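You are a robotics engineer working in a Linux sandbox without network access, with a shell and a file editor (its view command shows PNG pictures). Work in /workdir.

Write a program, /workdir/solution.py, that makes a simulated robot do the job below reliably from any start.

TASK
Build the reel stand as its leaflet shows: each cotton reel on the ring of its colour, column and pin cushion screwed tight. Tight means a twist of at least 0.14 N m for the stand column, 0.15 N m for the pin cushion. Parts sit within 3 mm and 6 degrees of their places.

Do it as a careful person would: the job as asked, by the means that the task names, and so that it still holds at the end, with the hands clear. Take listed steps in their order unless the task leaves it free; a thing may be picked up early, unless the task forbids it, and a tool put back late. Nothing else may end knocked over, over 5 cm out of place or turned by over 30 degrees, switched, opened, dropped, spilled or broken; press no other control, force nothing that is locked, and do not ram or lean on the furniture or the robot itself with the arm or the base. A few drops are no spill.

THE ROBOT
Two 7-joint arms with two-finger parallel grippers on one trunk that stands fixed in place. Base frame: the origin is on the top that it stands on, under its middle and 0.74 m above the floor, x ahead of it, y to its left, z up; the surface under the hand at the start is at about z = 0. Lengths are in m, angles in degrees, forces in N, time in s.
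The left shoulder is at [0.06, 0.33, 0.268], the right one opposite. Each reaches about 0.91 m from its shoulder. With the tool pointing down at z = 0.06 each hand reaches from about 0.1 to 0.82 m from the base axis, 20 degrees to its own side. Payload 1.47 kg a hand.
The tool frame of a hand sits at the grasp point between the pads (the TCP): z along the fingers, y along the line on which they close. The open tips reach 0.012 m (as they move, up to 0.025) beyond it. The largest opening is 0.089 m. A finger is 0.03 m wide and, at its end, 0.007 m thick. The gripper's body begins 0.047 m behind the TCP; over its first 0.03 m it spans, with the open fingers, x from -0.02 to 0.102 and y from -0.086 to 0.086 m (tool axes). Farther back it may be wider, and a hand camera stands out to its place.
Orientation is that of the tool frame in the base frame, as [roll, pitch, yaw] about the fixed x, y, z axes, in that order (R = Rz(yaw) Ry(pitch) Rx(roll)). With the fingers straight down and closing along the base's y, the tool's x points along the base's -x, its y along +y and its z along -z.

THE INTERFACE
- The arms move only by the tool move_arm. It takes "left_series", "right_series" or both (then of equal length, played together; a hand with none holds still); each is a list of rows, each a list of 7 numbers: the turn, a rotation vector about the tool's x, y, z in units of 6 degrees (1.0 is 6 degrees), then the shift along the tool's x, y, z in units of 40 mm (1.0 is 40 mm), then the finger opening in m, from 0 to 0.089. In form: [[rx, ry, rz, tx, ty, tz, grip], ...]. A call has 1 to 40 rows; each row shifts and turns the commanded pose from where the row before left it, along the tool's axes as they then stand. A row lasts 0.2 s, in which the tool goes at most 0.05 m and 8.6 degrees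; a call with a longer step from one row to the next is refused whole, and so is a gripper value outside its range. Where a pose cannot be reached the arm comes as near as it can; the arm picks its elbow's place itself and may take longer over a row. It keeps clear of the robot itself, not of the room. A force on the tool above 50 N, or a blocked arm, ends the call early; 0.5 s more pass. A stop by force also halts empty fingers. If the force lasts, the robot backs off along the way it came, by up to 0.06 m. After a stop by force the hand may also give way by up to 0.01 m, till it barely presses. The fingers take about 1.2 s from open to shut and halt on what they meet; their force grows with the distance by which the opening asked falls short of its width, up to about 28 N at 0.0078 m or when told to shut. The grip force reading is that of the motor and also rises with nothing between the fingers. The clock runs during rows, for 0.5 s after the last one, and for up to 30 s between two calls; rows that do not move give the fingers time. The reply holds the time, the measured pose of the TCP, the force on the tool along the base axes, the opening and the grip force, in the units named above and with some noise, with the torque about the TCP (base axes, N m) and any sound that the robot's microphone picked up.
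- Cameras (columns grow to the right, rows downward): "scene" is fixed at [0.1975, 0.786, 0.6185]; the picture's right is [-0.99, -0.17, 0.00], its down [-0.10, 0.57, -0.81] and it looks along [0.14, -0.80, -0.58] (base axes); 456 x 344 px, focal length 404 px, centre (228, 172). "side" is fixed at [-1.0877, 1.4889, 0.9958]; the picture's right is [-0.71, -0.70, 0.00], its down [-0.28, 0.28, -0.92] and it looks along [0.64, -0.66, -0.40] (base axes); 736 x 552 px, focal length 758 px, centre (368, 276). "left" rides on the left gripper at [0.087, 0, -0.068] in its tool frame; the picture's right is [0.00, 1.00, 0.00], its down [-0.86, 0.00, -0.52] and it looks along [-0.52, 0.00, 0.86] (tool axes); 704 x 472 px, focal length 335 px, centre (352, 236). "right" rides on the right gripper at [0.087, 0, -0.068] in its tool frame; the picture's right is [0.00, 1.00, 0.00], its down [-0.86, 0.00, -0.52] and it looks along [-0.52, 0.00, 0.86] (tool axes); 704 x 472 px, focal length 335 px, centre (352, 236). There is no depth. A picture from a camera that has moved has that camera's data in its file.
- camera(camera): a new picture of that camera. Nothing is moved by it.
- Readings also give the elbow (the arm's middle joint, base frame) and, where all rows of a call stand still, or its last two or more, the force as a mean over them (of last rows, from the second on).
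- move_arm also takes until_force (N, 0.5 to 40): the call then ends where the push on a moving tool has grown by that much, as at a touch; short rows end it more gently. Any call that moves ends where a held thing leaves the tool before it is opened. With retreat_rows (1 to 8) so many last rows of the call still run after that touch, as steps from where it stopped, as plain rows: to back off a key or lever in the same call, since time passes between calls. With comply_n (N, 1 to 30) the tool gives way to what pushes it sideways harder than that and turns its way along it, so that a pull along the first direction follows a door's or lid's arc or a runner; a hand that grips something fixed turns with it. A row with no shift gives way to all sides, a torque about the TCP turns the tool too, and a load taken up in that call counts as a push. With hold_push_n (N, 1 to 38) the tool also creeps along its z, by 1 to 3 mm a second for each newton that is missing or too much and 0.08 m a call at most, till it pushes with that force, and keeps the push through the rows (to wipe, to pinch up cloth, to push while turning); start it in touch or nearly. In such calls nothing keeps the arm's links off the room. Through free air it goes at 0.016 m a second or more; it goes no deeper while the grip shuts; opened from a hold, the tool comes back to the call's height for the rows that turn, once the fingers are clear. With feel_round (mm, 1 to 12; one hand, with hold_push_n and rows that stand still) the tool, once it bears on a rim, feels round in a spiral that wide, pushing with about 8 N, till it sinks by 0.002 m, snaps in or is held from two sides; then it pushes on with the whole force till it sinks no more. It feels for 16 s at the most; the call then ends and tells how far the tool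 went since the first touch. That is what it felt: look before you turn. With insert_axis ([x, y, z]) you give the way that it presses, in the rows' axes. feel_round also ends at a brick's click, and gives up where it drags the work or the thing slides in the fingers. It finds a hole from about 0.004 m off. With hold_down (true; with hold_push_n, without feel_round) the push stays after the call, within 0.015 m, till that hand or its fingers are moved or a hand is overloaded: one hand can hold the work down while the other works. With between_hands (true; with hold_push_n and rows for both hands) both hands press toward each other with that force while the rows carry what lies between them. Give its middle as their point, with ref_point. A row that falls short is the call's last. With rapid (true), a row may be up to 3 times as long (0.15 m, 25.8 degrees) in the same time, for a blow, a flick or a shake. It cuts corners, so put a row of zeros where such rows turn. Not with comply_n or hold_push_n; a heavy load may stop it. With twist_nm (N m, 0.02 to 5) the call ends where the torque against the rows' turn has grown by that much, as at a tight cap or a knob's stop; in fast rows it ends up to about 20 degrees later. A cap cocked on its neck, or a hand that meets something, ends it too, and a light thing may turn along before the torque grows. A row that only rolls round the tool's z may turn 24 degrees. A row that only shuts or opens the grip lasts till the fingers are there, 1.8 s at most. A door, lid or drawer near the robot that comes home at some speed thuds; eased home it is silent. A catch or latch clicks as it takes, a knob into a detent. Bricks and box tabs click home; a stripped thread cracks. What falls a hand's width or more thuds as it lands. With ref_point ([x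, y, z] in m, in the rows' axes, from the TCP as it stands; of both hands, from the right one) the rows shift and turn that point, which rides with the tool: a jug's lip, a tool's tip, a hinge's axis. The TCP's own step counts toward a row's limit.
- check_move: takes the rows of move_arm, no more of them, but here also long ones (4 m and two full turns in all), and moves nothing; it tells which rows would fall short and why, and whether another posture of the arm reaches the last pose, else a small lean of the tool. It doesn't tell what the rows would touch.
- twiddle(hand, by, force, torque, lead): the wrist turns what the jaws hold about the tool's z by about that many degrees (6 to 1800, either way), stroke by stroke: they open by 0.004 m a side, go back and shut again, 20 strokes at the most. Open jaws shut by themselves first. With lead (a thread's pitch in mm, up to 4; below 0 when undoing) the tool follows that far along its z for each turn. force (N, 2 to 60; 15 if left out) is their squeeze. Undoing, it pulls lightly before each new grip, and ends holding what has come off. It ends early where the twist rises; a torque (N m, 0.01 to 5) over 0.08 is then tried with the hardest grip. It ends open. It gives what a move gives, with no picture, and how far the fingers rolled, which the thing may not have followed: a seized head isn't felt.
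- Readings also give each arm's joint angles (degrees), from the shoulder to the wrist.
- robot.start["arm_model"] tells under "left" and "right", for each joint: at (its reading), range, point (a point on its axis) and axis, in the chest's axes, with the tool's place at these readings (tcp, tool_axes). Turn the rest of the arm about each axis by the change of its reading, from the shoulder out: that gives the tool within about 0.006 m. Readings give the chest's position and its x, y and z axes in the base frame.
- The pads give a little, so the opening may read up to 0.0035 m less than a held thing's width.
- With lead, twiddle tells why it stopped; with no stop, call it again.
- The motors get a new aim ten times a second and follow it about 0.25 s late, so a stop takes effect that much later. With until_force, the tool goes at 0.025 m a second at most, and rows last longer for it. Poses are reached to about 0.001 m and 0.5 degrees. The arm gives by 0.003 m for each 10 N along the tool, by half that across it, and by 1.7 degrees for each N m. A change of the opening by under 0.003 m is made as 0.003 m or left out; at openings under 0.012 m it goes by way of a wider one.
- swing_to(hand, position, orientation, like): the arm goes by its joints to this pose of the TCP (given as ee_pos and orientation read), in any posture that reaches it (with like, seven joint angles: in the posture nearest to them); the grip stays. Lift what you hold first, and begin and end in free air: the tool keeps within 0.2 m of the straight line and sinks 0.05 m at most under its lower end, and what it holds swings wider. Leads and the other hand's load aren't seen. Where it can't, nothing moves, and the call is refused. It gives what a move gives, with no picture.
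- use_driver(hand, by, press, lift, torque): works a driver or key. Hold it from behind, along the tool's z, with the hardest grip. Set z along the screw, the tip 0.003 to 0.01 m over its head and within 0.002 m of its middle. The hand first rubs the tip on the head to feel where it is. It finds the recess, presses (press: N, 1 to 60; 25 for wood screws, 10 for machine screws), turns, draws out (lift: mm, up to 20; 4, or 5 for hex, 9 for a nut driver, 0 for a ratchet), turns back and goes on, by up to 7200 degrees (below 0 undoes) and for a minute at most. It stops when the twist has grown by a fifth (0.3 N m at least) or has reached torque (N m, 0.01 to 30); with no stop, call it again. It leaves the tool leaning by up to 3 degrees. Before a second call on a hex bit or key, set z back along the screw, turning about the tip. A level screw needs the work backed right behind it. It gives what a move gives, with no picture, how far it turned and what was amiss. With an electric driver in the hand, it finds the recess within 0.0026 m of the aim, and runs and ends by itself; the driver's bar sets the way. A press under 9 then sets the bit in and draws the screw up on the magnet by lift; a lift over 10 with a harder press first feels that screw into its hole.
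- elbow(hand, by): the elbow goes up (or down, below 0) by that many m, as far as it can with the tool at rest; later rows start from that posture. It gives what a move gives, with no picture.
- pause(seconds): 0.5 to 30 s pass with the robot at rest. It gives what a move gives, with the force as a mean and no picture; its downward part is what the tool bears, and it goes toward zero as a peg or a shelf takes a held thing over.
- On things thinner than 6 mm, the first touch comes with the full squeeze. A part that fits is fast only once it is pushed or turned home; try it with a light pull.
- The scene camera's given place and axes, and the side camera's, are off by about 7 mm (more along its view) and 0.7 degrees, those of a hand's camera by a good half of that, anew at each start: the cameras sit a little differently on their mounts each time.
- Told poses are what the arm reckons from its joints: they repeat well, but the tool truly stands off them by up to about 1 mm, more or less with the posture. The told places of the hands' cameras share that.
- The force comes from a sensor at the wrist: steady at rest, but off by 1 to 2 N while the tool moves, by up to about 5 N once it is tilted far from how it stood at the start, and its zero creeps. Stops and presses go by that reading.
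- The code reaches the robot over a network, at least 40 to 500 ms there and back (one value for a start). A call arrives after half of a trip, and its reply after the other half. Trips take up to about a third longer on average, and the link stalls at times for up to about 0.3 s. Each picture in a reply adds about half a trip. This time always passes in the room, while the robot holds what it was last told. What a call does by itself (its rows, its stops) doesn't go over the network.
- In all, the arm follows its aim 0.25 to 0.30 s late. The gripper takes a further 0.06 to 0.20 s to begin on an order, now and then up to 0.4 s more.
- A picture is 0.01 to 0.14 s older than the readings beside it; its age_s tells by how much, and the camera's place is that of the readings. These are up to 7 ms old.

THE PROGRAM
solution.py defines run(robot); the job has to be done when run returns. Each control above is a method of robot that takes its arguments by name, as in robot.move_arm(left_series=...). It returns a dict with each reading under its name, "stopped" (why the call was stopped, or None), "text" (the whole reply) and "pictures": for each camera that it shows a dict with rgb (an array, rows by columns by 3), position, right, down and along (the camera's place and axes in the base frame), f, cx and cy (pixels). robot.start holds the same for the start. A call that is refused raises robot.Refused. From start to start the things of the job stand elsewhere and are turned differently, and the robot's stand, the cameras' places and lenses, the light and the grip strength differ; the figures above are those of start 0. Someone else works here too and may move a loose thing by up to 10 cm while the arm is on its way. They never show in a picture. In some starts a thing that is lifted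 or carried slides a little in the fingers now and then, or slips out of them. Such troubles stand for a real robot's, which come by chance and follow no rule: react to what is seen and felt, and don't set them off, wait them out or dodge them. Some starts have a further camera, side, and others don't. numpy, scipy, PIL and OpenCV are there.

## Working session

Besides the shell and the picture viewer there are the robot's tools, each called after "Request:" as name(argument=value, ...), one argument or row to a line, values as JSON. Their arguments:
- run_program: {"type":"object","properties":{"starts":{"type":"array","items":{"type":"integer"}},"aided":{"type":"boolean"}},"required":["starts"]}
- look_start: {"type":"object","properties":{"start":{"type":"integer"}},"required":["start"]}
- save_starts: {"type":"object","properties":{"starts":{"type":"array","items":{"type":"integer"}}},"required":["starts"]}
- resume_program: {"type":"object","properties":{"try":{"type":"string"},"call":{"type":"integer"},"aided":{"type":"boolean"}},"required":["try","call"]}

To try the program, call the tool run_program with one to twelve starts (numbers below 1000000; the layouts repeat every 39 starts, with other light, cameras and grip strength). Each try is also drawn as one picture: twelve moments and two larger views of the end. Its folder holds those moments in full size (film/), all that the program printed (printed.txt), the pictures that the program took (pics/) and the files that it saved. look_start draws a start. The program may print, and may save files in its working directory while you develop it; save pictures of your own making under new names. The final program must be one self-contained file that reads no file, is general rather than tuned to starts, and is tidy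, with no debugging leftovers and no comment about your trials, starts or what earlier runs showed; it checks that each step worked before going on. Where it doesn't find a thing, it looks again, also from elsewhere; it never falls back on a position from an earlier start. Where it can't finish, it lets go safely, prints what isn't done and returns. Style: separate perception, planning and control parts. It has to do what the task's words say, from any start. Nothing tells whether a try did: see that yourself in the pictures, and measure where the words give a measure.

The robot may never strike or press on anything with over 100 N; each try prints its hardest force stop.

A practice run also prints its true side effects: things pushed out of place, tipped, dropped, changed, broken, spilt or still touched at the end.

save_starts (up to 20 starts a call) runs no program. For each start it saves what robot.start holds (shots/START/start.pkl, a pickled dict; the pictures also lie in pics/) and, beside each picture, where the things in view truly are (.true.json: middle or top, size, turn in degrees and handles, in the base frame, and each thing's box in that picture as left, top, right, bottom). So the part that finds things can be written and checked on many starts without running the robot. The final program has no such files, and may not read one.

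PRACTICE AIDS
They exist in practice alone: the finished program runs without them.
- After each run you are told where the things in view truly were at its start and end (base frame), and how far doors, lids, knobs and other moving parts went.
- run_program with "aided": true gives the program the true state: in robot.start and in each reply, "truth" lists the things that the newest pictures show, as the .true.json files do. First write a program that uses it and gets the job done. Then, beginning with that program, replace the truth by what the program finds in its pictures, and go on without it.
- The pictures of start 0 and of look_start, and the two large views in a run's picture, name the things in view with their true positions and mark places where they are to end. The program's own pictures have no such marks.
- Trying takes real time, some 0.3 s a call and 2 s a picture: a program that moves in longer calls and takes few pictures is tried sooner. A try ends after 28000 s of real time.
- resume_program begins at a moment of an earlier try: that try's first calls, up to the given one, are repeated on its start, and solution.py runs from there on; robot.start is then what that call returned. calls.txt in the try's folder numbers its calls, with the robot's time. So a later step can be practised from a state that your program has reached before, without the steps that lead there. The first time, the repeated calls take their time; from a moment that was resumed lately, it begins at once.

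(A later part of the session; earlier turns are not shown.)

```bash
cd /workdir && cat src/b1_model.py src/c0_view.py
```

```text
# =============================================================================
# The things of the job. Each turned part has its origin in the middle of its
# underside, with z toward the end that is up in the finished stand.
# =============================================================================

COLOURS = ("red", "yellow", "green", "blue", "purple")


class Shape:
    """A turned body, from its outline: (radius, height, material up to the next point) in mm."""

    CELL, BORDER = 0.25 * MM, 12 * MM

    def __init__(self, outline):
        self.outline = np.array([point[:2] for point in outline], float) * MM
        self.materials = [point[2] for point in outline]
        self.runs = np.roll(self.outline, -1, 0) - self.outline
        self.normals = unit(self.runs @ [[0, -1], [1, 0]])
        self.radius, self.height = self.outline.max(0)
        self.middle = np.array([0, 0, self.height / 2])
        self.bound = float(np.hypot(self.radius, self.height / 2))
        size = np.ceil((self.outline.max(0) + [self.BORDER, 2 * self.BORDER]) / self.CELL).astype(int)
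        solid = np.zeros(size[::-1], np.uint8)
        cv2.fillPoly(solid, [np.round(16 * (self.outline + [0, self.BORDER]) / self.CELL).astype(np.int32)],
                     1, shift=4)
        self.field = self.CELL * (ndimage.distance_transform_edt(1 - solid) - ndimage.distance_transform_edt(solid)
                                  + solid)

    def distance(self, points):
        """Signed distance of points, given in the part's frame, from its surface."""
        flat = np.stack([points[..., 2] + self.BORDER, np.hypot(points[..., 0], points[..., 1])], -1) / self.CELL
        cells = np.clip(flat, 0, np.array(self.field.shape) - 1)
        beyond = np.linalg.norm(flat - cells, axis=-1) * self.CELL
        cells = np.round(cells).astype(int)
        near = self.field[cells[..., 0], cells[..., 1]]
        return np.where(beyond > 0, np.maximum(near, 0.7 * near + beyond), near)

    def skin(self, spacing):
        """Evenly spread surface points, their normals and the outline segments that they lie on."""
        points, normals, segments = [], [], []
        for k, (corner, run, normal) in enumerate(zip(self.outline, self.runs, self.normals)):
            length = np.linalg.norm(run)
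            count = int(round(2 * np.pi * (corner[0] + run[0] / 2) * length / spacing ** 2))
            area = (np.arange(count) + 0.5) / max(count, 1)
            share = area if abs(run[0]) < 1e-6 else \
                (np.sqrt(corner[0] ** 2 + area * ((corner[0] + run[0]) ** 2 - corner[0] ** 2)) - corner[0]) / run[0]
            angles = 2.39996 * np.arange(count) + k
            out = np.column_stack([np.cos(angles), np.sin(angles), 0 * angles])
            radii, heights = (corner + share[:, None] * run).T
            points.append(radii[:, None] * out + heights[:, None] * UP)
            normals.append(normal[0] * out + normal[1] * UP)
            segments.append(np.full(count, k))
        return np.vstack(points), np.vstack(normals), np.concatenate(segments)

    def rings(self, count=12):
        """Points round every corner of the outline."""
        around = np.array([heading(a) for a in np.linspace(0, 360, count, endpoint=False)])
        return np.vstack([r * around + h * UP for r, h in self.outline if r > 0])


SHAPES = {
    "foot": Shape([(0, 0, "dark"), (76, 0, "dark"), (76, 25, "dark"), (3.5, 25, "yellow"), (3.5, 39, "yellow"),
                   (0, 39, "yellow")]),
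    "peg": Shape([(0, 0, "wood"), (5.5, 0, "wood"), (5.5, 14, "wood"), (4, 16, "wood"), (0, 16, "wood")]),
    "column": Shape([(0, 14, "hole"), (3.8, 14, "hole"), (3.8, 0, "dark"), (16.4, 0, "dark"), (16.4, 7, "dark"),
                     (13, 12.5, "dark"), (13, 80, "dark"), (14, 89, "dark"), (14, 95, "dark"), (2.6, 95, "yellow"),
                     (2.6, 109, "yellow"), (0, 109, "yellow")]),
    "pin": Shape([(0, 0, "wood"), (2.8, 0, "wood"), (4, 1.8, "wood"), (4, 70.2, "wood"), (2.8, 72, "wood"),
                  (0, 72, "wood")]),
    "reel": Shape([(4.6, 0, "wood"), (14.8, 0, "wood"), (14.8, 4.6, "thread"), (14.2, 5.6, "thread"),
                   (14.2, 38.4, "thread"), (14.8, 39.4, "wood"), (14.8, 44, "wood"), (4.6, 44, "hole")]),
    "thimble": Shape([(0, 17, "hole"), (6, 17, "hole"), (6, 0, "grey"), (9.3, 0, "grey"), (8.2, 18.5, "grey"),
                      (5, 22, "grey"), (0, 22, "grey")]),
    "dish": Shape([(3.3, 0, "wood"), (39.8, 0, "wood"), (39.8, 19, "wood"), (36.6, 19, "wood"), (36, 4, "wood"),
                   (3.3, 4, "hole")]),
    "cushion": Shape([(0, 12, "hole"), (3, 12, "hole"), (3, 0, "dark"), (11.5, 0, "dark"), (11.5, 20, "dark"),
                      (23.3, 28, "dark"), (23.3, 32.5, "red"), (25.4, 39, "red"), (24.6, 45, "red"),
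                      (20, 51.5, "red"), (11, 55.8, "red"), (0, 57, "red")]),
}

FOOT_TOP = 25 * MM
RING_CIRCLE, RING_RADIUS = 54 * MM, 18.6 * MM
RING_BEARINGS = {"green": 0, "yellow": 60, "red": 120, "purple": 240, "blue": 300}
PEG_BEARING = 180
BOARD_SIZE = np.array([0.28, 0.64, 0.009])
BLOCK_SIZE = np.array([0.04, 0.20, 0.024])
LEAFLET_SIZE = np.array([0.193, 0.42, 0.265])
LEAFLET_LEAN = 0.16
LEAFLET_FACE = np.array([[0, -0.21, 0.003], [0, 0.21, 0.003], [LEAFLET_LEAN, 0.21, 0.265], [LEAFLET_LEAN, -0.21, 0.265]])
BOARD_FRAME = 6 * MM
PIN_SPACING, PIN_DEPTH_IN_BLOCK = 40 * MM, 20 * MM


@dataclass(eq=False)
class Part:
    kind: str
    pose: np.ndarray
    colour: str = ""

    @property
    def name(self):
        return f"{self.colour} {self.kind}".strip()

    @property
    def shape(self):
        return SHAPES[self.kind]

    @property
    def materials(self):
        return [self.colour if name == "thread" else name for name in self.shape.materials]

    @property
    def axis(self):
        return self.pose[:3, 2]

    @property
    def middle(self):
        return carry(self.pose, self.shape.middle)

    @property
    def tilt(self):
        return angle_between(self.axis, UP)

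    def at(self, height):
        return self.pose[:3, 3] + height * self.axis

    def distance(self, points):
        return self.shape.distance(carry(inverse(self.pose), points))

    def hulls(self):
        return [carry(self.pose, self.shape.rings(16))]

    def hides(self, eye, points):
        """Which points lie behind the part for the eye."""
        hidden = np.zeros(len(points), bool)
        rays, ranges = unit(points - eye), np.linalg.norm(points - eye, axis=1)
        nearest = rays @ (self.middle - eye)
        near = np.linalg.norm(eye + nearest[:, None] * rays - self.middle, axis=1) < self.shape.bound
        depths = np.minimum(nearest[near, None] + np.linspace(-1, 1, 24) * self.shape.bound, ranges[near, None] - 3 * MM)
        hidden[near] = self.distance(eye + depths[..., None] * rays[near, None]).min(1, initial=1) < 0.5 * MM
        return hidden


def box_distance(points, half):
    over = np.abs(points) - half
    return np.linalg.norm(np.maximum(over, 0), axis=-1) + np.minimum(over.max(-1), 0)


@dataclass(eq=False)
class Box:
    """A box with its origin in the middle of its underside."""
    pose: np.ndarray
    size: np.ndarray

    def distance(self, points):
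        return box_distance(carry(inverse(self.pose), points) - self.size * UP / 2, self.size / 2)

    def hulls(self):
        return [carry(self.pose, self.size * grid([-0.5, 0.5], [-0.5, 0.5], [0, 1]))]

    def hides(self, eye, points):
        to_box = inverse(self.pose)
        return ray_hits_box(carry(to_box, eye), carry(to_box, points), self.size * [-0.5, -0.5, 0] + MM,
                            self.size * [0.5, 0.5, 1] - MM)


@dataclass(eq=False)
class Leaflet:
    """The easel, with its origin in the middle of its front edge and x toward its back."""
    pose: np.ndarray

    def distance(self, points):
        local = carry(inverse(self.pose), points)
        face = unit([-LEAFLET_SIZE[2], 0, LEAFLET_LEAN])
        return np.maximum(box_distance(local - LEAFLET_SIZE * [0.5, 0, 0.5], LEAFLET_SIZE / 2), local @ face)

    def hulls(self):
        return [carry(self.pose, np.vstack([np.linspace(LEAFLET_FACE[0], LEAFLET_FACE[3], 9),
                                            np.linspace(LEAFLET_FACE[1], LEAFLET_FACE[2], 9),
                                            LEAFLET_FACE[:2] + LEAFLET_SIZE[0] * EX]))]


@dataclass(eq=False)
class Scene:
    """All that is known of the table."""
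    board: Box = None
    block: Box = None
    leaflet: Leaflet = None
    parts: list = field(default_factory=list)

    def fixtures(self):
        return [thing for thing in (self.board, self.block, self.leaflet) if thing]

    def all(self, kind):
        return [part for part in self.parts if part.kind == kind]

    def one(self, kind, colour=""):
        return next((part for part in self.all(kind) if part.colour == colour), None)

    def floor(self, points):
        """Height of the table or the board under the points."""
        local = carry(inverse(self.board.pose), points)
        return np.where((np.abs(local[..., :2]) < BOARD_SIZE[:2] / 2).all(-1), BOARD_SIZE[2], 0.0)
# =============================================================================
# Perception: pictures and the materials in them
# =============================================================================

# A colour is (log red/green, log blue/green, log brightness). Sheen and shade spread a material
# along a line in the first two: its pale end, its pure end, the line's width, the range of
# brightness and how common the material is.
COLOUR_LINES = {
    "wood": ((0.12, -0.16), (0.29, -0.45), 0.035, (4.1, 5.5), 1.0),
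    "red": ((0.24, 0.05), (0.93, 0.03), 0.06, (3.5, 5.4), 0.7),
    "yellow": ((0.13, -0.36), (0.18, -0.91), 0.04, (3.8, 5.4), 0.5),
    "green": ((-0.19, -0.15), (-0.40, -0.38), 0.045, (3.4, 5.0), 0.4),
    "blue": ((-0.16, 0.22), (-0.34, 0.43), 0.035, (3.5, 5.2), 0.4),
    "purple": ((0.06, 0.16), (0.31, 0.45), 0.05, (3.4, 5.2), 0.4),
    "dark": ((0.17, -0.06), (0.37, -0.27), 0.04, (3.4, 4.8), 1.0),
    "grey": ((-0.01, 0.01), (0.03, -0.04), 0.028, (4.0, 5.6), 0.5),
    "hole": ((-0.05, 0.05), (0.25, -0.25), 0.12, (2.0, 3.2), 2.0),
    "table": ((-0.08, 0.02), (-0.17, -0.09), 0.025, (3.9, 5.4), 2.0),
    "felt": ((-0.05, 0.08), (-0.11, 0.15), 0.02, (3.9, 5.4), 2.0),
}
MATERIALS = tuple(COLOUR_LINES)


class Palette:
    """A table of how likely each material is for each colour."""

    LOW, CELL, COUNT = np.float32([-0.7, -1.2, 2.0]), np.float32([0.0125, 0.0125, 0.25]), (150, 150, 15)

    def __init__(self):
        colours = self.LOW + (grid(*map(np.arange, self.COUNT)) + 0.5) * self.CELL
        noise = 1.2 * np.exp(-colours[:, 2])
        densities = []
        for pale, pure, width, (dim, bright), share in COLOUR_LINES.values():
            width = np.hypot(width, noise)
            off = rod_distance(colours[:, :2], pale, pure, 0) / width
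            beyond = np.maximum(0, np.maximum(dim - colours[:, 2], colours[:, 2] - bright)) / 0.2
            area = width * (2.5 * width + np.linalg.norm(np.subtract(pure, pale)))
            densities.append(share / area * (1 + (off ** 2 + beyond ** 2) / 8) ** -5)
        total = np.sum(densities, 0) + 0.3
        self.chances = np.float32(np.transpose(densities) / total[:, None])
        self.log_density = np.log(total)

    def cells(self, colours):
        cells = np.clip(((colours - self.LOW) / self.CELL).astype(np.int32), 0, np.int32(self.COUNT) - 1)
        return (cells[..., 0] * self.COUNT[1] + cells[..., 1]) * self.COUNT[2] + cells[..., 2]

    def cast_of(self, colours):
        """The colour cast whose removal makes the colours most like the known materials."""
        cast = np.zeros(3)
        for step in (0.02, 0.004):
            casts = cast + step * grid(np.arange(-9, 10), np.arange(-9, 10), [0])
            cast = casts[np.argmax([self.log_density[self.cells(colours - each)].mean() for each in casts])]
        return np.float32(cast)


PALETTE = Palette()


@dataclass(eq=False)
class Camera:
    """What is known of a hand's camera."""
    mount: np.ndarray = field(default_factory=CAMERA_MOUNT.copy)
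    cast: np.ndarray = field(default_factory=lambda: np.zeros(3, np.float32))


class View:
    """One picture from a hand's camera."""

    def __init__(self, picture, camera, tool, opening):
        self.camera, self.tool, self.opening = camera, tool, opening
        self.focal, self.centre = picture["f"], np.array([picture["cx"], picture["cy"]])
        self.rgb = picture["rgb"]
        self.size = np.array(self.rgb.shape[1::-1])
        smooth = cv2.GaussianBlur(self.rgb.astype(np.float32), (0, 0), 0.7)
        self.colours = smooth @ np.float32([[0.33, 1.2, 0.6], [0.33, -1.2, 0.6], [0.33, 0, -1.2]])
        self.classify()

    def log_colours(self):
        logs = np.log(cv2.GaussianBlur(self.rgb.astype(np.float32), (0, 0), 0.9) + 8)
        return logs @ np.float32([[1, 0, 1 / 3], [-1, -1, 1 / 3], [0, 1, 1 / 3]])

    def classify(self):
        self.cells = PALETTE.cells(self.log_colours() - self.camera.cast)

    @property
    def pose(self):
        return self.tool @ self.camera.mount

    @property
    def eye(self):
        return self.pose[:3, 3]

    def project(self, points):
        local = carry(inverse(self.pose), points)
        return self.focal * local[..., :2] / np.maximum(local[..., 2:], MM) + self.centre

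    def colours_at(self, pixels):
        return cv2.remap(self.colours, np.float32(pixels - 0.5), None, cv2.INTER_LINEAR,
                         borderMode=cv2.BORDER_REPLICATE)

    def lookup(self, image, pixels):
        columns, rows = (np.clip(pixels[..., k], 0, self.size[k] - 1).astype(np.intp) for k in (0, 1))
        return image[rows, columns]

    def chance(self, pixels, material):
        return PALETTE.chances[self.lookup(self.cells, pixels), material]

    def sees(self, points, occluders=()):
        """Which points lie in the picture, hidden neither by the fingers nor by the occluders."""
        pixels = self.project(points)
        seen = ((pixels > 4) & (pixels < self.size - 4)).all(-1)
        local, eye = carry(inverse(self.tool), points), self.camera.mount[:3, 3]
        for low, high in finger_boxes(self.opening):
            seen &= ~ray_hits_box(eye, local, low, high)
        for thing in occluders:
            seen[seen] = ~thing.hides(self.eye, points[seen])
        return seen

    def clear_of(self, hulls):
        """Mask of the pixels that show neither the fingers nor any of these convex bodies."""
        mask = np.zeros(self.size[::-1], np.uint8)
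        mask[2:-2, 2:-2] = 1
        fingers = [carry(self.tool, grid(*box.T)) for box in finger_boxes(self.opening)]
        for corners in fingers + list(hulls):
            corners = corners[carry(inverse(self.pose), corners)[:, 2] > 10 * MM]
            if len(corners) > 2:
                outline = cv2.convexHull(np.int32(np.clip(self.project(corners), -9000, 9000)))
                cv2.fillConvexPoly(mask, outline, 0)
        return cv2.erode(mask, np.ones((3, 3), np.uint8))


def balance_colours(camera, views):
    colours = np.vstack([view.log_colours()[5:view.size[1] * 6 // 10:13, 5::17].reshape(-1, 3) for view in views])
    camera.cast = PALETTE.cast_of(colours)
    for view in views:
        view.classify()
```

```bash
cd /workdir && cat src/c1_edges.py src/f_arm.py exp/common.py exp/e2.py lib.py data.py vis.py
```

```text
# =============================================================================
# Perception: fitting a thing's outline to the edges in pictures
# =============================================================================

@dataclass
class Edges:
    """Points of a thing where a picture should show an edge."""
    points: np.ndarray
    tangents: np.ndarray
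    inward: np.ndarray
    material: np.ndarray

    def __getitem__(self, keep):
        return Edges(*(values[keep] for values in vars(self).values()))

    @staticmethod
    def join(pieces):
        return Edges(*(np.concatenate(values) for values in zip(*(vars(piece).values() for piece in pieces))))


def spokes(radius, spacing):
    angles = np.linspace(0, 2 * np.pi, int(np.clip(2 * np.pi * radius / spacing, 12, 120)), endpoint=False)
    return np.column_stack([np.cos(angles), np.sin(angles), 0 * angles])


def circle_edges(centre, radius, material, spacing=3 * MM):
    out = spokes(radius, spacing)
    return Edges(centre + radius * out, np.cross(UP, out), -out, np.full(len(out), MATERIALS.index(material)))


def turned_edges(part, eye, spacing=2 * MM):
    """Silhouette, rims and material borders of a turned part, seen from a point of its own frame."""
    shape, pieces = part.shape, []
    corners, runs, normals = shape.outline, shape.runs, shape.normals
    materials = [MATERIALS.index(name) for name in part.materials]
    off_axis, azimuth = max(np.hypot(eye[0], eye[1]), 1e-6), np.arctan2(eye[1], eye[0])
    for k, (radius, height) in enumerate(corners):
        if normals[k, 0] > 0.1:
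            count = max(1, int(np.linalg.norm(runs[k]) / spacing))
            r, h = (corners[k] + (np.arange(count)[:, None] + 0.5) / count * runs[k]).T
            cosine = (r - normals[k, 1] / normals[k, 0] * (eye[2] - h)) / off_axis
            r, h, swing = r[abs(cosine) < 1], h[abs(cosine) < 1], np.arccos(cosine[abs(cosine) < 1])
            for side in (-1, 1):
                out = np.column_stack([np.cos(azimuth + side * swing), np.sin(azimuth + side * swing), 0 * r])
                pieces.append(Edges(r[:, None] * out + h[:, None] * UP, unit(runs[k, 0] * out + runs[k, 1] * UP),
                                    -normals[k, 0] * out - normals[k, 1] * UP, np.full(len(r), materials[k])))
        if radius > 0:
            out = spokes(radius, spacing)
            points = radius * out + height * UP
            below, above = (((n[0] * out + n[1] * UP) * (eye - points)).sum(1) > 0 for n in normals[[k - 1, k]])
            ridge = runs[k] @ normals[k - 1] < -0.7 * np.linalg.norm(runs[k])
            keep = below | above if ridge or materials[k - 1] != materials[k] else below ^ above
            use_above = above & ~(below & (materials[k - 1] < materials[k]))
            into = np.where(use_above[:, None], runs[k], -runs[k - 1])
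            pieces.append(Edges(points, np.cross(UP, out), unit(into[:, :1] * out + into[:, 1:] * UP),
                                np.where(use_above, materials[k], materials[k - 1]))[keep])
    edges = Edges.join(pieces)
    ray = edges.points[:, None] + np.geomspace(MM, 2 * shape.bound, 20)[:, None] * unit(eye - edges.points)[:, None]
    return edges[shape.distance(ray).min(1) > -0.5 * MM]


def ring_place(colour):
    """The middle of a coloured ring in the foot's frame."""
    return RING_CIRCLE * heading(RING_BEARINGS[colour]) + FOOT_TOP * UP


def foot_edges(_foot, _eye):
    return Edges.join([circle_edges(ring_place(colour), RING_RADIUS, colour) for colour in COLOURS])


def polygon_edges(corners, material):
    corners = np.asarray(corners, float)
    return Edges.join([line_edges(start, end, unit(corners.mean(0) - (start + end) / 2), material)
                       for start, end in zip(corners, np.roll(corners, -1, 0))])


def rectangle(half_x, half_y, z):
    return np.array([[-1, -1, 1], [1, -1, 1], [1, 1, 1], [-1, 1, 1]]) * [half_x, half_y, z]


def board_edges(_board, _eye):
    return polygon_edges(rectangle(*(BOARD_SIZE[:2] / 2 - BOARD_FRAME), BOARD_SIZE[2]), "felt")


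def block_edges(_block, _eye):
    return polygon_edges(rectangle(*(BLOCK_SIZE[:2] / 2), BLOCK_SIZE[2]), "wood")


def leaflet_edges(_leaflet, _eye):
    return polygon_edges(LEAFLET_FACE, "grey")


def line_edges(start, end, inward, material, spacing=5 * MM):
    points = np.linspace(start, end, int(np.linalg.norm(np.subtract(end, start)) / spacing) + 2)[1:-1]
    return Edges(points, np.tile(unit(np.subtract(end, start)), (len(points), 1)),
                 np.tile(inward, (len(points), 1)), np.full(len(points), MATERIALS.index(material)))


def find_edges(view, body, edges, reach):
    """Search across each expected edge, up to reach pixels: its normal, offset and strength."""
    points = carry(body, edges.points)
    pixels = view.project(points)
    along = unit(view.project(points + 0.1 * MM * edges.tangents @ body[:3, :3].T) - pixels)
    normals = along @ [[0, 1], [-1, 0]]
    inward = view.project(points + 0.1 * MM * edges.inward @ body[:3, :3].T) - pixels
    normals *= np.where((normals * inward).sum(1, keepdims=True) > 0, -1, 1)
    step = 0.5 if reach <= 4 else 1.0
    half = int(2 / step)
    offsets = np.arange(-reach - 2, reach + 2 + step / 2, step)
    probes = pixels[:, None] + offsets[:, None] * normals[:, None]
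    colours = sum(view.colours_at(probes + k * along[:, None]) for k in (-1, 0, 1)) / 3
    chances = view.chance(probes, edges.material[:, None])
    count = len(offsets) - 2 * half

    def fall(values, span):
        return sum(values[:, half - k:half - k + count] - values[:, half + k:half + k + count]
                   for k in range(1, span + 1)) / span

    contrast = np.linalg.norm(fall(colours, half // 2), axis=-1)
    offsets = offsets[half:-half]
    merit = np.sqrt(contrast) * (0.35 + fall(chances, half)) * np.exp(-0.5 * (offsets / reach) ** 2)
    peaks = np.zeros_like(contrast, bool)
    peaks[:, 1:-1] = (contrast[:, 1:-1] >= contrast[:, :-2]) & (contrast[:, 1:-1] > contrast[:, 2:])
    best = np.clip(np.where(peaks, merit, -1).argmax(1), 1, count - 2)
    rows = np.arange(len(best))
    before, here, after = (contrast[rows, best + k] for k in (-1, 0, 1))
    fine = np.clip(0.5 * (before - after) / np.minimum(before - 2 * here + after, -1e-6), -0.5, 0.5)
    strength = np.clip(merit[rows, best] / 4, 0, 1) * peaks[rows, best]
    return normals, offsets[best] + step * fine, strength


def visible_edges(view, thing, body, outline, occluders):
    eye = carry(inverse(body), view.eye)
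    edges = outline(thing, eye)
    return edges[view.sees(carry(body, edges.points), occluders)]


def edge_equations(view, body, edges, reach):
    """Pixel offsets to the edges found, their weights, and their derivatives by body and camera."""
    normals, offsets, strength = find_edges(view, body, edges, reach)
    local = carry(inverse(view.pose) @ body, edges.points)
    by_point = view.focal / local[:, 2:] * np.column_stack([normals, -(normals * local[:, :2]).sum(1) / local[:, 2]])
    in_body = by_point @ (view.pose[:3, :3].T @ body[:3, :3])
    by_body = np.hstack([in_body, np.cross(edges.points, in_body)])
    by_camera = -np.hstack([by_point, np.cross(local, by_point)])
    return offsets, strength, by_body, by_camera


@dataclass
class Fit:
    pose: np.ndarray
    support: float
    count: int


def fit_outline(views, thing, outline, spread, reaches=(8, 5, 3, 2, 2), occluders=(), camera=None):
    """Move a thing until its outline lies on the edges in the views.

    spread is how far it may be off: six figures in its own axes, in mm and degrees.
    With a camera, that camera's mount is corrected along with it."""
    units = np.repeat([MM, np.radians(1)], 3)
    sigma = np.concatenate([np.maximum(spread, 1e-3) * units, np.repeat([8, 0.7], 3) * units])[:12 if camera else 6]
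    body, total = thing.pose, np.zeros(len(sigma))
    for reach in reaches:
        seen = [(view, visible_edges(view, thing, body, outline, occluders)) for view in views]
        rows = [edge_equations(view, body, edges, reach) for view, edges in seen if len(edges.points)]
        if not rows:
            return Fit(body, 0.0, 0)
        offsets, strength, by_body, by_camera = (np.concatenate(column) for column in zip(*rows))
        jacobian = np.hstack([by_body, by_camera]) if camera else by_body
        step = np.zeros(len(sigma))
        for scale in np.geomspace(reach, max(0.5, reach / 5), 6):
            weights = 0.5 * strength / (1 + ((offsets - jacobian @ step) / scale) ** 2) ** 2
            step = np.linalg.solve((jacobian.T * weights) @ jacobian + np.diag(sigma ** -2),
                                   (jacobian.T * weights) @ offsets - total / sigma ** 2)
        total += step
        body = nudged(body, step[:6])
        if camera:
            camera.mount = nudged(camera.mount, step[6:])
    support = strength * (np.abs(offsets - jacobian @ step) < 0.9)
    return Fit(body, float(support.mean()), len(support))
# =============================================================================
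# Control: one arm
# =============================================================================

class Setback(Exception):
    """A step did not work out; it may be tried again."""


class Arm:
    """Moves one arm, and keeps its readings, its commanded pose and what it holds."""

    def __init__(self, robot, name):
        self.robot, self.name = robot, name
        chest = pose(robot.start["chest position"], np.transpose(robot.start["chest axes"]))
        self.kinematics = Kinematics(robot.start["arm_model"][name], chest)
        self.mount = CAMERA_MOUNT
        self.grip = WIDE_OPEN
        self.load, self.load_pose = None, None
        self._read(robot.start)
        self.aim = self.pose

    def _read(self, reply):
        def value(key):
            return np.array(reply[f"{self.name}_{key}"], float)

        self.reply, self.stopped = reply, reply["stopped"]
        self.pose = pose(value("ee_pos"), Rotation.from_euler("xyz", value("orientation"), degrees=True).as_matrix())
        self.joints = np.radians(value("joint angles"))
        self.opening = float(value("opening"))
        self.force, self.torque = value("ft_force"), value("wrist_torque")

    def load_spheres(self):
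        return spheres(carry(self.load_pose, self.load.shape.rings(8)), 3 * MM)

    def _rows(self, targets, step, swivel):
        rows, last = [], self.aim
        for target in targets:
            distance, angle = separation(last, target)
            count = int(np.ceil(max(distance / step, angle / swivel, 1e-6)))
            stations = [between(last, target, k / count) for k in range(count + 1)]
            for before, after in zip(stations, stations[1:]):
                change = inverse(before) @ after
                rotvec = Rotation.from_matrix(change[:3, :3]).as_rotvec(degrees=True)
                rows.append(([*(rotvec / 6), *(change[:3, 3] / 0.04), self.grip], after))
            last = target
        return rows

    def move(self, *targets, step=0.03, swivel=7.0, rest=0, **options):
        """Go straight through the targets, then rest for some rows. False if the move was stopped."""
        rows = self._rows(targets, step, swivel)
        rows += [([0.0] * 6 + [self.grip], rows[-1][1] if rows else self.aim)] * rest
        for first in range(0, len(rows), 40):
            batch = rows[first:first + 40]
            series = [[float(value) for value in row] for row, _ in batch]
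            self._read(self.robot.move_arm(**{f"{self.name}_series": series}, **options))
            yields = "comply_n" in options or "hold_push_n" in options
            self.aim = self.pose if self.stopped or yields else batch[-1][1]
            if self.stopped:
                return False
        return True

        self.grip = float(np.clip(opening, 0, WIDE_OPEN))
        self.move(rest=1)

    def swing(self, target, joints):
        orientation = Rotation.from_matrix(target[:3, :3]).as_euler("xyz", degrees=True)
        self._read(self.robot.swing_to(hand=self.name, position=target[:3, 3].tolist(),
                                       orientation=orientation.tolist(), like=np.degrees(joints).tolist()))
        self.aim = self.pose if self.stopped else target

    def pause(self, seconds=0.5):
        self._read(self.robot.pause(seconds=seconds))

    def picture(self):
        return self.robot.camera(camera=self.name)["pictures"][self.name]
# ---- development helpers
import pickle, json, re, time as _time
np.set_printoptions(precision=4, suppress=True, linewidth=160)
DOWN = Rotation.from_euler('xyz',[180,0,180],degrees=True).as_matrix()
KINDS={'round stand foot':'foot','reel pin':'pin','cotton reel':'reel','steel thimble':'thimble','button dish':'dish','stand column':'column','pin cushion':'cushion'}
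def note(arm):
    return [l for l in arm.reply['text'].split('\n') if not re.match(r'(left|right)[_ ]|chest|time',l)]
def st(arm,tag=''):
    print(tag,'t',arm.reply['time'],'p',arm.pose[:3,3],'err',(arm.pose[:3,3]-arm.aim[:3,3])*1000,'F',arm.force,'T',arm.torque,'g',arm.opening,arm.reply[arm.name+'_finger_force'],note(arm))
def true_part(t,azimuth=None):
    k=KINDS[t['name']]; c=np.array(t['centre'])
    az=t['yaw'] if azimuth is None else azimuth
    a=heading(az)*np.sin(np.radians(t['tilt']))+UP*np.cos(np.radians(t['tilt']))
    R=axes_along(a,heading(t['yaw']+90))
    h=t['size'][2]
    return Part(k,pose(c-a*h/2,R))
def true_scene(things):
    sc=Scene()
    sc.parts=[true_part(t) for t in things if t['name'] in KINDS]
    pins=sorted(sc.all('pin'),key=lambda p:p.pose[1,3]); mid=pins[2].pose[:3,3]; d=unit(pins[-1].pose[:3,3]-pins[0].pose[:3,3])
    R=turn(UP,bearing(d)-90)
    sc.block=Box(pose([mid[0],mid[1],0.009],R),BLOCK_SIZE)
    sc.board=Box(pose(mid*[1,1,0]-R@[0.075,0.205,0],R),BOARD_SIZE)
    lf=[t for t in things if 'leaflet' in t['name']]
    if lf:
        R2=turn(UP,lf[0]['yaw']+90); sc.leaflet=Leaflet(pose(np.array(lf[0]['centre'])*[1,1,0]-R2@[0.0965,0,0],R2))
    else: sc.leaflet=Leaflet(pose(carry(sc.board.pose,[0.165,0,0])))
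    return sc
def cam_pose(target,dist,az,el,up=8):
    d=heading(az)*np.cos(np.radians(el))+UP*np.sin(np.radians(el))
    R=turn(UP,az-180)@turn(EY,el-58.9+up)@DOWN
    return pose(np.array(target)+dist*d-R@CAMERA_MOUNT[:3,3],R)
def goto(space,arm,T,then=()):
    r=space.postures(arm,[T]+list(then))
    if r is None: print('no posture'); return False
    w=space.way(arm,r[0][0])
    if w is None: print('no way'); return False
    for q in w:
        try: arm.swing(T if q is w[-1] else arm.kinematics.tools(q)[0],q)
        except arm.robot.Refused as e: print('refused',e); return False
        if arm.stopped: print('STOP',arm.stopped); return False
        dq=np.degrees(np.abs(arm.joints-q).max())
        if dq>5: print('posture differs',np.degrees(q).round(),np.degrees(arm.joints).round())
    return True
def park(space,arm):
    s=1 if arm.name=='left' else -1
    return goto(space,arm,pose([0.30,0.52*s,0.30],turn(UP,s*30)@DOWN))
def run(robot):
    arms={h:Arm(robot,h) for h in HANDS}; L,R=arms['left'],arms['right']
    sc=true_scene(robot.start['truth']); sp=Space(sc,arms); out=[]
    def shot(arm,tag,T):
        if sp.hand_gap(T,arm.opening)[0]<0.015 or sp.postures(arm,[T]) is None: return False
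        if not goto(sp,arm,T): return False
        arm.pause(0.5); r=robot.camera(camera=arm.name); p=dict(r['pictures'][arm.name]); p.pop('rgb')
        out.append((tag,arm.name,p,arm.pose,r['truth'])); return True
    park(sp,L)
    F=sc.one('foot').at(0.025)
    for arm,ys in ((R,(-0.04,-0.22,-0.40)),(L,(0.04,0.20,0.36))):
        for y in ys: shot(arm,'survey',cam_pose([0.33,y,0],0.37,180,70,0)) or print('miss A',y)
        for y in ys[::-1]: shot(arm,'survey',cam_pose([0.26,y,0],0.37,0,65,0)) or print('miss B',y)
        s=1 if arm is L else -1
        for az,el,d in ((60*s,60,0.19),(120*s,80,0.19),(180*s,55,0.19)): shot(arm,'foot',cam_pose(F,d,az,el,5)) or print('miss',az)
        if arm is R:
            t=sc.one('thimble'); n=0
            for az in (180,270,90,0,225,315):
                if n<2 and shot(arm,'thimble',cam_pose(t.middle,0.16,az,58,0)): n+=1
            park(sp,R)
    pickle.dump((out,robot.start['truth']),open('survey.pkl','wb'))
import glob
for _f in sorted(glob.glob('/workdir/src/*.py'))+['/workdir/exp/common.py']: exec(compile(open(_f).read(),_f,'exec'))
from vis import save
from data import load
def overlay(view,things,pad=12,size=360,outline=None,body=None):
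    """crop around things[0] with its model edges"""
    E=[carry(t.pose,visible_edges(view,t,t.pose,outline or (foot_edges if t.kind=='foot' else turned_edges),()).points) for t in things]
    if not len(E[0]): return np.zeros((size,size,3),np.uint8)
    uv=view.project(E[0]); c=(uv.min(0)+uv.max(0))/2; r=(uv.max(0)-uv.min(0)).max()/2+pad; k=size/(2*r)
    M=np.array([[k,0,k*(r-c[0]+0.5)-0.5],[0,k,k*(r-c[1]+0.5)-0.5]])
    im=cv2.warpAffine(view.rgb,M,(size,size),flags=cv2.INTER_CUBIC)
    for e in E:
        for p in (view.project(e)-c+r)*k-0.5: cv2.circle(im,tuple(np.round(p*16).astype(int).tolist()),14,(0,255,255),-1,cv2.LINE_AA,4)
    return im
import pickle,glob,re,numpy as np
from PIL import Image
def load(d):
    out,tr=pickle.load(open(d+'/survey.pkl','rb'))
    fs=[f for f in sorted(glob.glob(d+'/pics/*.png'),key=lambda f:int(f.split('/')[-1].split('_')[0])) if not f.split('/')[-1].startswith('000')]
    assert len(fs)==len(out),(len(fs),len(out))
    res=[]
    for f,(tag,h,p,T,t) in zip(fs,out):
        p=dict(p); p['rgb']=np.array(Image.open(f).convert('RGB')); res.append((tag,h,p,T,t))
    return res,tr
import numpy as np, cv2, pickle, glob
from PIL import Image
from dev0 import *
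def camR(p): return np.array([p['right'],p['down'],p['along']]).T
def proj(p,X):
    d=(np.asarray(X)-p['position'])@camR(p); return d[...,:2]/d[...,2:]*p['f']+[p['cx'],p['cy']]
def ortho(p,o,u,v,ur,vr,res,grid=0.01,lab=2,gain=1.0):
    U,V=np.meshgrid(np.arange(ur[0],ur[1],res),np.arange(vr[1],vr[0],-res))
    uv=proj(p,np.array(o)+U[...,None]*np.array(u)+V[...,None]*np.array(v)).astype(np.float32)-0.5
    im=cv2.remap(p['rgb'],uv[...,0],uv[...,1],cv2.INTER_CUBIC)
    im=(255*(im/255.)**(1/gain)).astype(np.uint8)
    ov=im.copy()
    for k in range(int(np.ceil(ur[0]/grid)),int(ur[1]/grid)+1):
        x=int(round((k*grid-ur[0])/res)); cv2.line(ov,(x,0),(x,im.shape[0]),(0,255,255),1)
    for k in range(int(np.ceil(vr[0]/grid)),int(vr[1]/grid)+1):
        y=int(round((vr[1]-k*grid)/res)); cv2.line(ov,(0,y),(im.shape[1],y),(0,255,255),1)
    im=cv2.addWeighted(im,0.75,ov,0.25,0)
    for k in range(int(np.ceil(ur[0]/grid)),int(ur[1]/grid)+1):
        if k%lab==0: cv2.putText(im,str(int(round(k*grid*1000))),(int((k*grid-ur[0])/res)-8,12),0,0.35,(255,255,0),1)
    for k in range(int(np.ceil(vr[0]/grid)),int(vr[1]/grid)+1):
        if k%lab==0: cv2.putText(im,str(int(round(k*grid*1000))),(0,int((vr[1]-k*grid)/res)+4),0,0.35,(255,255,0),1)
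    return im
def save(ims,cols,name='v.png'):
    h=max(i.shape[0] for i in ims); w=max(i.shape[1] for i in ims)
    ims=[np.pad(i,((0,h-i.shape[0]),(0,w-i.shape[1]),(0,0))) for i in ims]
    while len(ims)%cols: ims.append(np.zeros_like(ims[0]))
    Image.fromarray(np.vstack([np.hstack(ims[i:i+cols]) for i in range(0,len(ims),cols)])).save(name)
```

```bash
cd /workdir && cat src/d_kin.py src/e_plan.py
```

```text
# =============================================================================
# Planning: kinematics
# =============================================================================

class Kinematics:
    """One arm's joints, worked out for many postures at once."""

    def __init__(self, model, chest):
        self.zero = np.radians(model["at"])
        self.limits = np.radians(model["range"])
        self.points = carry(chest, model["point"])
        self.axes = unit(model["axis"]) @ chest[:3, :3].T
        tool_axes = Rotation.from_matrix(np.transpose(model["tool_axes"])).as_matrix()
        self.tool = chest @ pose(model["tcp"], tool_axes)
        self.shoulder = self.points[1]
        self.cross = np.array([np.cross(np.eye(3), axis) for axis in self.axes])
        self.link_of, self.link_spheres = self._skin()

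    def _skin(self):
        p, a = self.points, self.axes
        wrist_end = p[6] - 0.09 * self.tool[:3, 2]
        forearm = p[4] + ((p[3] - p[4]) @ a[4]) * a[4]
        pieces = [(0, spheres([p[1] - 0.05 * a[1], p[1] + 0.05 * a[1]], 0.06)),
                  (1, spheres(np.linspace(p[1], p[2], 5)[1:], 0.065)),
                  (2, spheres([p[3] - 0.045 * a[3], p[3] + 0.045 * a[3]], 0.06)),
                  (3, spheres(np.linspace(forearm, p[4], 6)[:-1], 0.055)),
                  (4, spheres([p[4] - 0.04 * a[5], p[4] + 0.04 * a[5]], 0.052)),
                  (5, spheres([wrist_end, (wrist_end + p[6]) / 2], 0.048))]
        return (np.concatenate([[link] * len(s) for link, s in pieces]),
                np.vstack([s for _, s in pieces]))

    def links(self, joints):
        """Each link's displacement from the model's posture: (postures, 7, 4, 4)."""
        change = (np.atleast_2d(joints) - self.zero)[..., None, None]
        spin = np.eye(3) + np.sin(change) * self.cross + (1 - np.cos(change)) * (self.cross @ self.cross)
        moves = np.zeros(spin.shape[:2] + (4, 4))
        moves[..., :3, :3], moves[..., 3, 3] = spin, 1
        moves[..., :3, 3] = self.points - np.einsum("njab,jb->nja", spin, self.points)
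        for j in range(1, 7):
            moves[:, j] = moves[:, j - 1] @ moves[:, j]
        return moves

    def tools(self, joints):
        return self.links(joints)[:, 6] @ self.tool

    def body(self, joints):
        """Spheres that cover the arm: (postures, spheres, 4)."""
        moves = self.links(joints)[:, self.link_of]
        centres = np.einsum("nsab,sb->nsa", moves[..., :3, :3], self.link_spheres[:, :3]) + moves[..., :3, 3]
        radii = np.broadcast_to(self.link_spheres[:, 3:], centres.shape[:2] + (1,))
        return np.concatenate([centres, radii], -1)

    def _jacobian(self, joints):
        moves = self.links(joints)
        tools = moves[:, 6] @ self.tool
        axes = np.einsum("njab,jb->nja", moves[..., :3, :3], self.axes)
        points = np.einsum("njab,jb->nja", moves[..., :3, :3], self.points) + moves[..., :3, 3]
        linear = np.cross(axes, tools[:, None, :3, 3] - points)
        return tools, np.concatenate([linear, 0.3 * axes], -1).transpose(0, 2, 1)

    def solve(self, targets, seeds, rounds=40, margin=np.radians(6)):
        """Postures near the seeds that reach the targets, and which of them do."""
        joints = np.array(seeds, float)
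        low, high = self.limits[:, 0] + margin, self.limits[:, 1] - margin
        for _ in range(rounds + 1):
            joints = np.clip(joints, low, high)
            tools, jacobian = self._jacobian(joints)
            spin = Rotation.from_matrix(targets[..., :3, :3] @ tools[:, :3, :3].transpose(0, 2, 1))
            error = np.hstack([targets[..., :3, 3] - tools[:, :3, 3], 0.3 * spin.as_rotvec()])
            miss = np.linalg.norm(error, axis=1)
            if miss.max() < 2e-4:
                break
            pull = np.einsum("nij,ni->nj", jacobian, error)
            pinned = ((joints <= low) & (pull < 0)) | ((joints >= high) & (pull > 0))
            jacobian = jacobian * ~pinned[:, None]
            damped = jacobian @ jacobian.transpose(0, 2, 1) + 4e-4 * np.eye(6)
            step = np.einsum("nij,ni->nj", jacobian, np.linalg.solve(damped, error[..., None])[..., 0])
            joints += step / np.maximum(1, np.abs(step).max(1, keepdims=True) / 0.35)
        return np.clip(joints, low, high), miss < 1e-3

    def seeds(self, target):
        """Elbow-up first guesses for a tool pose."""
        wrist = target[:3, 3] - 0.25 * target[:3, 2] - self.shoulder
        swivel = np.arctan2(wrist[1], wrist[0]) * np.sign(self.axes[0, 2])
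        guesses = np.array([[swivel - 0.8 * lean, bend, lean, 2.1, 0, 1.2, roll]
                            for lean, bend in ((0, 0.0), (0.9, 0.2), (-0.9, 0.2))
                            for roll in (-2.1, 0.0, 2.1)])
        return guesses

    def awkwardness(self, joints):
        """Low for postures with the elbow up, far from joint limits and singularities."""
        joints = np.atleast_2d(joints)
        room = np.minimum(joints - self.limits[:, 0], self.limits[:, 1] - joints)
        _, jacobian = self._jacobian(joints)
        weakest = np.linalg.svd(jacobian, compute_uv=False)[:, -1]
        return ((np.clip(0.45 - room, 0, None) / 0.3) ** 2).sum(1) + 0.15 * (joints[:, 2] ** 2 + joints[:, 4] ** 2) \
            + (np.clip(0.12 - weakest, 0, None) / 0.05) ** 2
# =============================================================================
# Planning: free space, postures and ways
# =============================================================================

def post_distance(points, x, y, radius, top):
    over = np.stack([np.hypot(points[..., 0] - x, points[..., 1] - y) - radius, points[..., 2] - top], -1)
    return np.linalg.norm(np.maximum(over, 0), axis=-1) + np.minimum(over.max(-1), 0)


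def mast_distance(points):
    return np.minimum.reduce([
        post_distance(points, -0.01, 0, 0.049, 0.05), post_distance(points, -0.01, 0, 0.036, 0.09),
        box_distance(points - [-0.03, 0, 0.095], np.array([0.092, 0.03, 0.013])),
        rod_distance(points, [-0.005, 0, 0.1], [-0.18, 0, 0.83], 0.02)])


def pedestal_distance(points, shoulder):
    return np.minimum.reduce([post_distance(points, shoulder[0], shoulder[1], 0.065, 0.012),
                              post_distance(points, shoulder[0], shoulder[1], 0.052, shoulder[2] + 0.05)])


def placed(poses, balls):
    """Spheres of a frame at each of its poses: (poses, spheres, 4)."""
    centres = np.einsum("nab,sb->nsa", poses[:, :3, :3], balls[:, :3]) + poses[:, None, :3, 3]
    return np.concatenate([centres, np.broadcast_to(balls[:, 3:], centres.shape[:2] + (1,))], -1)


def sphere_gap(balls, others):
    gaps = np.linalg.norm(balls[:, :, None, :3] - others[:, :3], axis=-1) - balls[:, :, None, 3] - others[:, 3]
    return gaps.min((1, 2))


class Space:
    """Tells how far a hand, its load and its arm stay from everything else."""

    def __init__(self, scene, arms):
        self.scene, self.arms = scene, arms

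    def room_gap(self, balls, ignore=()):
        centres, radii = balls[..., :3], balls[..., 3]
        gap = (centres[..., 2] - radii).min(1)
        low, high = centres.min((0, 1)), centres.max((0, 1))
        for thing in self.scene.fixtures() + self.scene.parts:
            if thing in ignore:
                continue
            if isinstance(thing, Part):
                apart = np.linalg.norm(thing.middle - np.clip(thing.middle, low, high))
                if apart > thing.shape.bound + radii.max() + 0.04:
                    continue
            gap = np.minimum(gap, (thing.distance(centres) - radii).min(1))
        return gap

    def stand_gap(self, balls):
        centres = balls[..., :3]
        nearest = np.minimum.reduce([mast_distance(centres)] + [
            pedestal_distance(centres, arm.kinematics.shoulder) for arm in self.arms.values()])
        return (nearest - balls[..., 3]).min(1)

    def hand_gap(self, tools, opening, ignore=()):
        """Clearance of the hand at each tool pose; the palm is kept farther off than the fingers."""
        tools = np.asarray(tools).reshape(-1, 4, 4)
        balls = placed(tools, np.vstack([finger_spheres(opening), PALM + [0, 0, 0, 2 * MM]]))
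        return np.minimum(self.room_gap(balls, ignore), self.stand_gap(balls) - 8 * MM)

    def arm_gap(self, arm, joints):
        """Clearance of the arm from the room, and of arm and hand from the rest of the robot."""
        body, links = arm.kinematics.body(joints), arm.kinematics.link_of
        palm = placed(arm.kinematics.tools(joints), PALM)
        other = next(each for each in self.arms.values() if each is not arm)
        others = np.vstack([other.kinematics.body(other.joints)[0], placed(other.pose[None], PALM)[0],
                            placed(other.pose[None], finger_spheres(WIDE_OPEN))[0, ::4]])
        folded = np.linalg.norm(palm[:, :, None, :3] - body[:, None, links <= 1, :3], axis=-1) \
            - palm[:, :, None, 3] - body[:, None, links <= 1, 3]
        return np.minimum.reduce([
            self.room_gap(body[:, links >= 2]), self.stand_gap(body[:, links >= 4]),
            (mast_distance(body[..., :3]) - body[..., 3]).min(1),
            sphere_gap(np.hstack([body, palm]), others), folded.min((1, 2))])

    def postures(self, arm, tools, start=None):
        """The best chain of postures through the tool poses, with its cost; None if there is none."""
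        kinematics = arm.kinematics
        joints = kinematics.seeds(tools[0]) if start is None else start[None]
        cost, chain = np.zeros(len(joints)), []
        for tool in tools:
            before, (joints, reached) = joints, kinematics.solve(tool, joints)
            if chain:
                reached &= np.abs(joints - before).max(1) < 1.6
            reached &= self.arm_gap(arm, joints) > 8 * MM
            if not reached.any():
                return None
            chain = [link[reached] for link in chain + [joints]]
            joints = chain[-1]
            cost = np.maximum(cost[reached], kinematics.awkwardness(joints))
        cost = cost + 0.04 * np.abs(chain[0] - arm.joints).max(1)
        best = cost.argmin()
        return [link[best] for link in chain], float(cost[best])

    def sweep_gap(self, arm, start, end):
        """Least clearance on a swing, less the margin that the uncertain middle of a swing needs."""
        span = np.abs(end - start).max()
        share = np.linspace(0, 1, int(span / 0.06) + 3)
        joints = start + share[:, None] * (end - start)
        tools = arm.kinematics.tools(joints)
        balls = np.vstack([finger_spheres(arm.opening), PALM] + ([arm.load_spheres()] if arm.load else []))
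        balls = placed(tools, balls)
        gap = np.minimum.reduce([self.room_gap(balls, [arm.load]), self.stand_gap(balls),
                                 self.arm_gap(arm, joints) + 15 * MM])
        margin = np.minimum(25 * MM, 0.06 * span * np.minimum(share, 1 - share))
        line = tools[0, :3, 3] + share[:, None] * (tools[-1, :3, 3] - tools[0, :3, 3])
        strays = np.linalg.norm(tools[:, :3, 3] - line, axis=1).max() > 0.17
        sinks = tools[:, 2, 3].min() < min(tools[0, 2, 3], tools[-1, 2, 3]) - 0.04
        return -1.0 if strays or sinks else float((gap - margin).min())

    def _raised(self, arm, joints):
        """Postures above the given one and nearer to the middle of the arm's reach."""
        kinematics = arm.kinematics
        tool = kinematics.tools(joints)[0]
        outward = unit((tool[:3, 3] - kinematics.shoulder) * [1, 1, 0])
        targets = np.array([shifted(tool, rise * UP + out * outward) for rise, out in
                            ((0.06, 0), (0.14, 0), (0.22, 0), (0.14, 0.08), (0.2, -0.1))])
        raised, reached = kinematics.solve(targets, np.tile(joints, (len(targets), 1)))
        return list(raised[reached])

    def way(self, arm, goal):
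        """Postures to swing through to the goal, the goal included; None if no free way is found."""
        start = arm.joints
        nodes = [start, goal]
        if self.sweep_gap(arm, start, goal) > 0:
            return [goal]
        nodes += self._raised(arm, start) + self._raised(arm, goal)
        for share in (0.5, 0.33, 0.67):
            middle = start + share * (goal - start)
            for bend, elbow, wrist in ((-0.2, 2.0, 1.4), (-0.5, 2.1, 1.6)):
                nodes.append(np.array([middle[0], bend, middle[2] / 2, elbow, middle[4] / 2, wrist, middle[6]]))
        length = np.abs(np.array(nodes)[:, None] - np.array(nodes)).max(-1) + 0.6
        checked = {}
        while True:
            distances, parents = dijkstra(length, indices=0, return_predecessors=True)
            if not np.isfinite(distances[1]):
                return None
            path = [1]
            while path[0] != 0:
                path.insert(0, parents[path[0]])
            for a, b in zip(path, path[1:]):
                if (a, b) not in checked:
                    checked[a, b] = self.sweep_gap(arm, nodes[a], nodes[b]) > 0
                if not checked[a, b]:
                    length[a, b] = length[b, a] = np.inf
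                    break
            else:
                return [nodes[index] for index in path[1:]]
```

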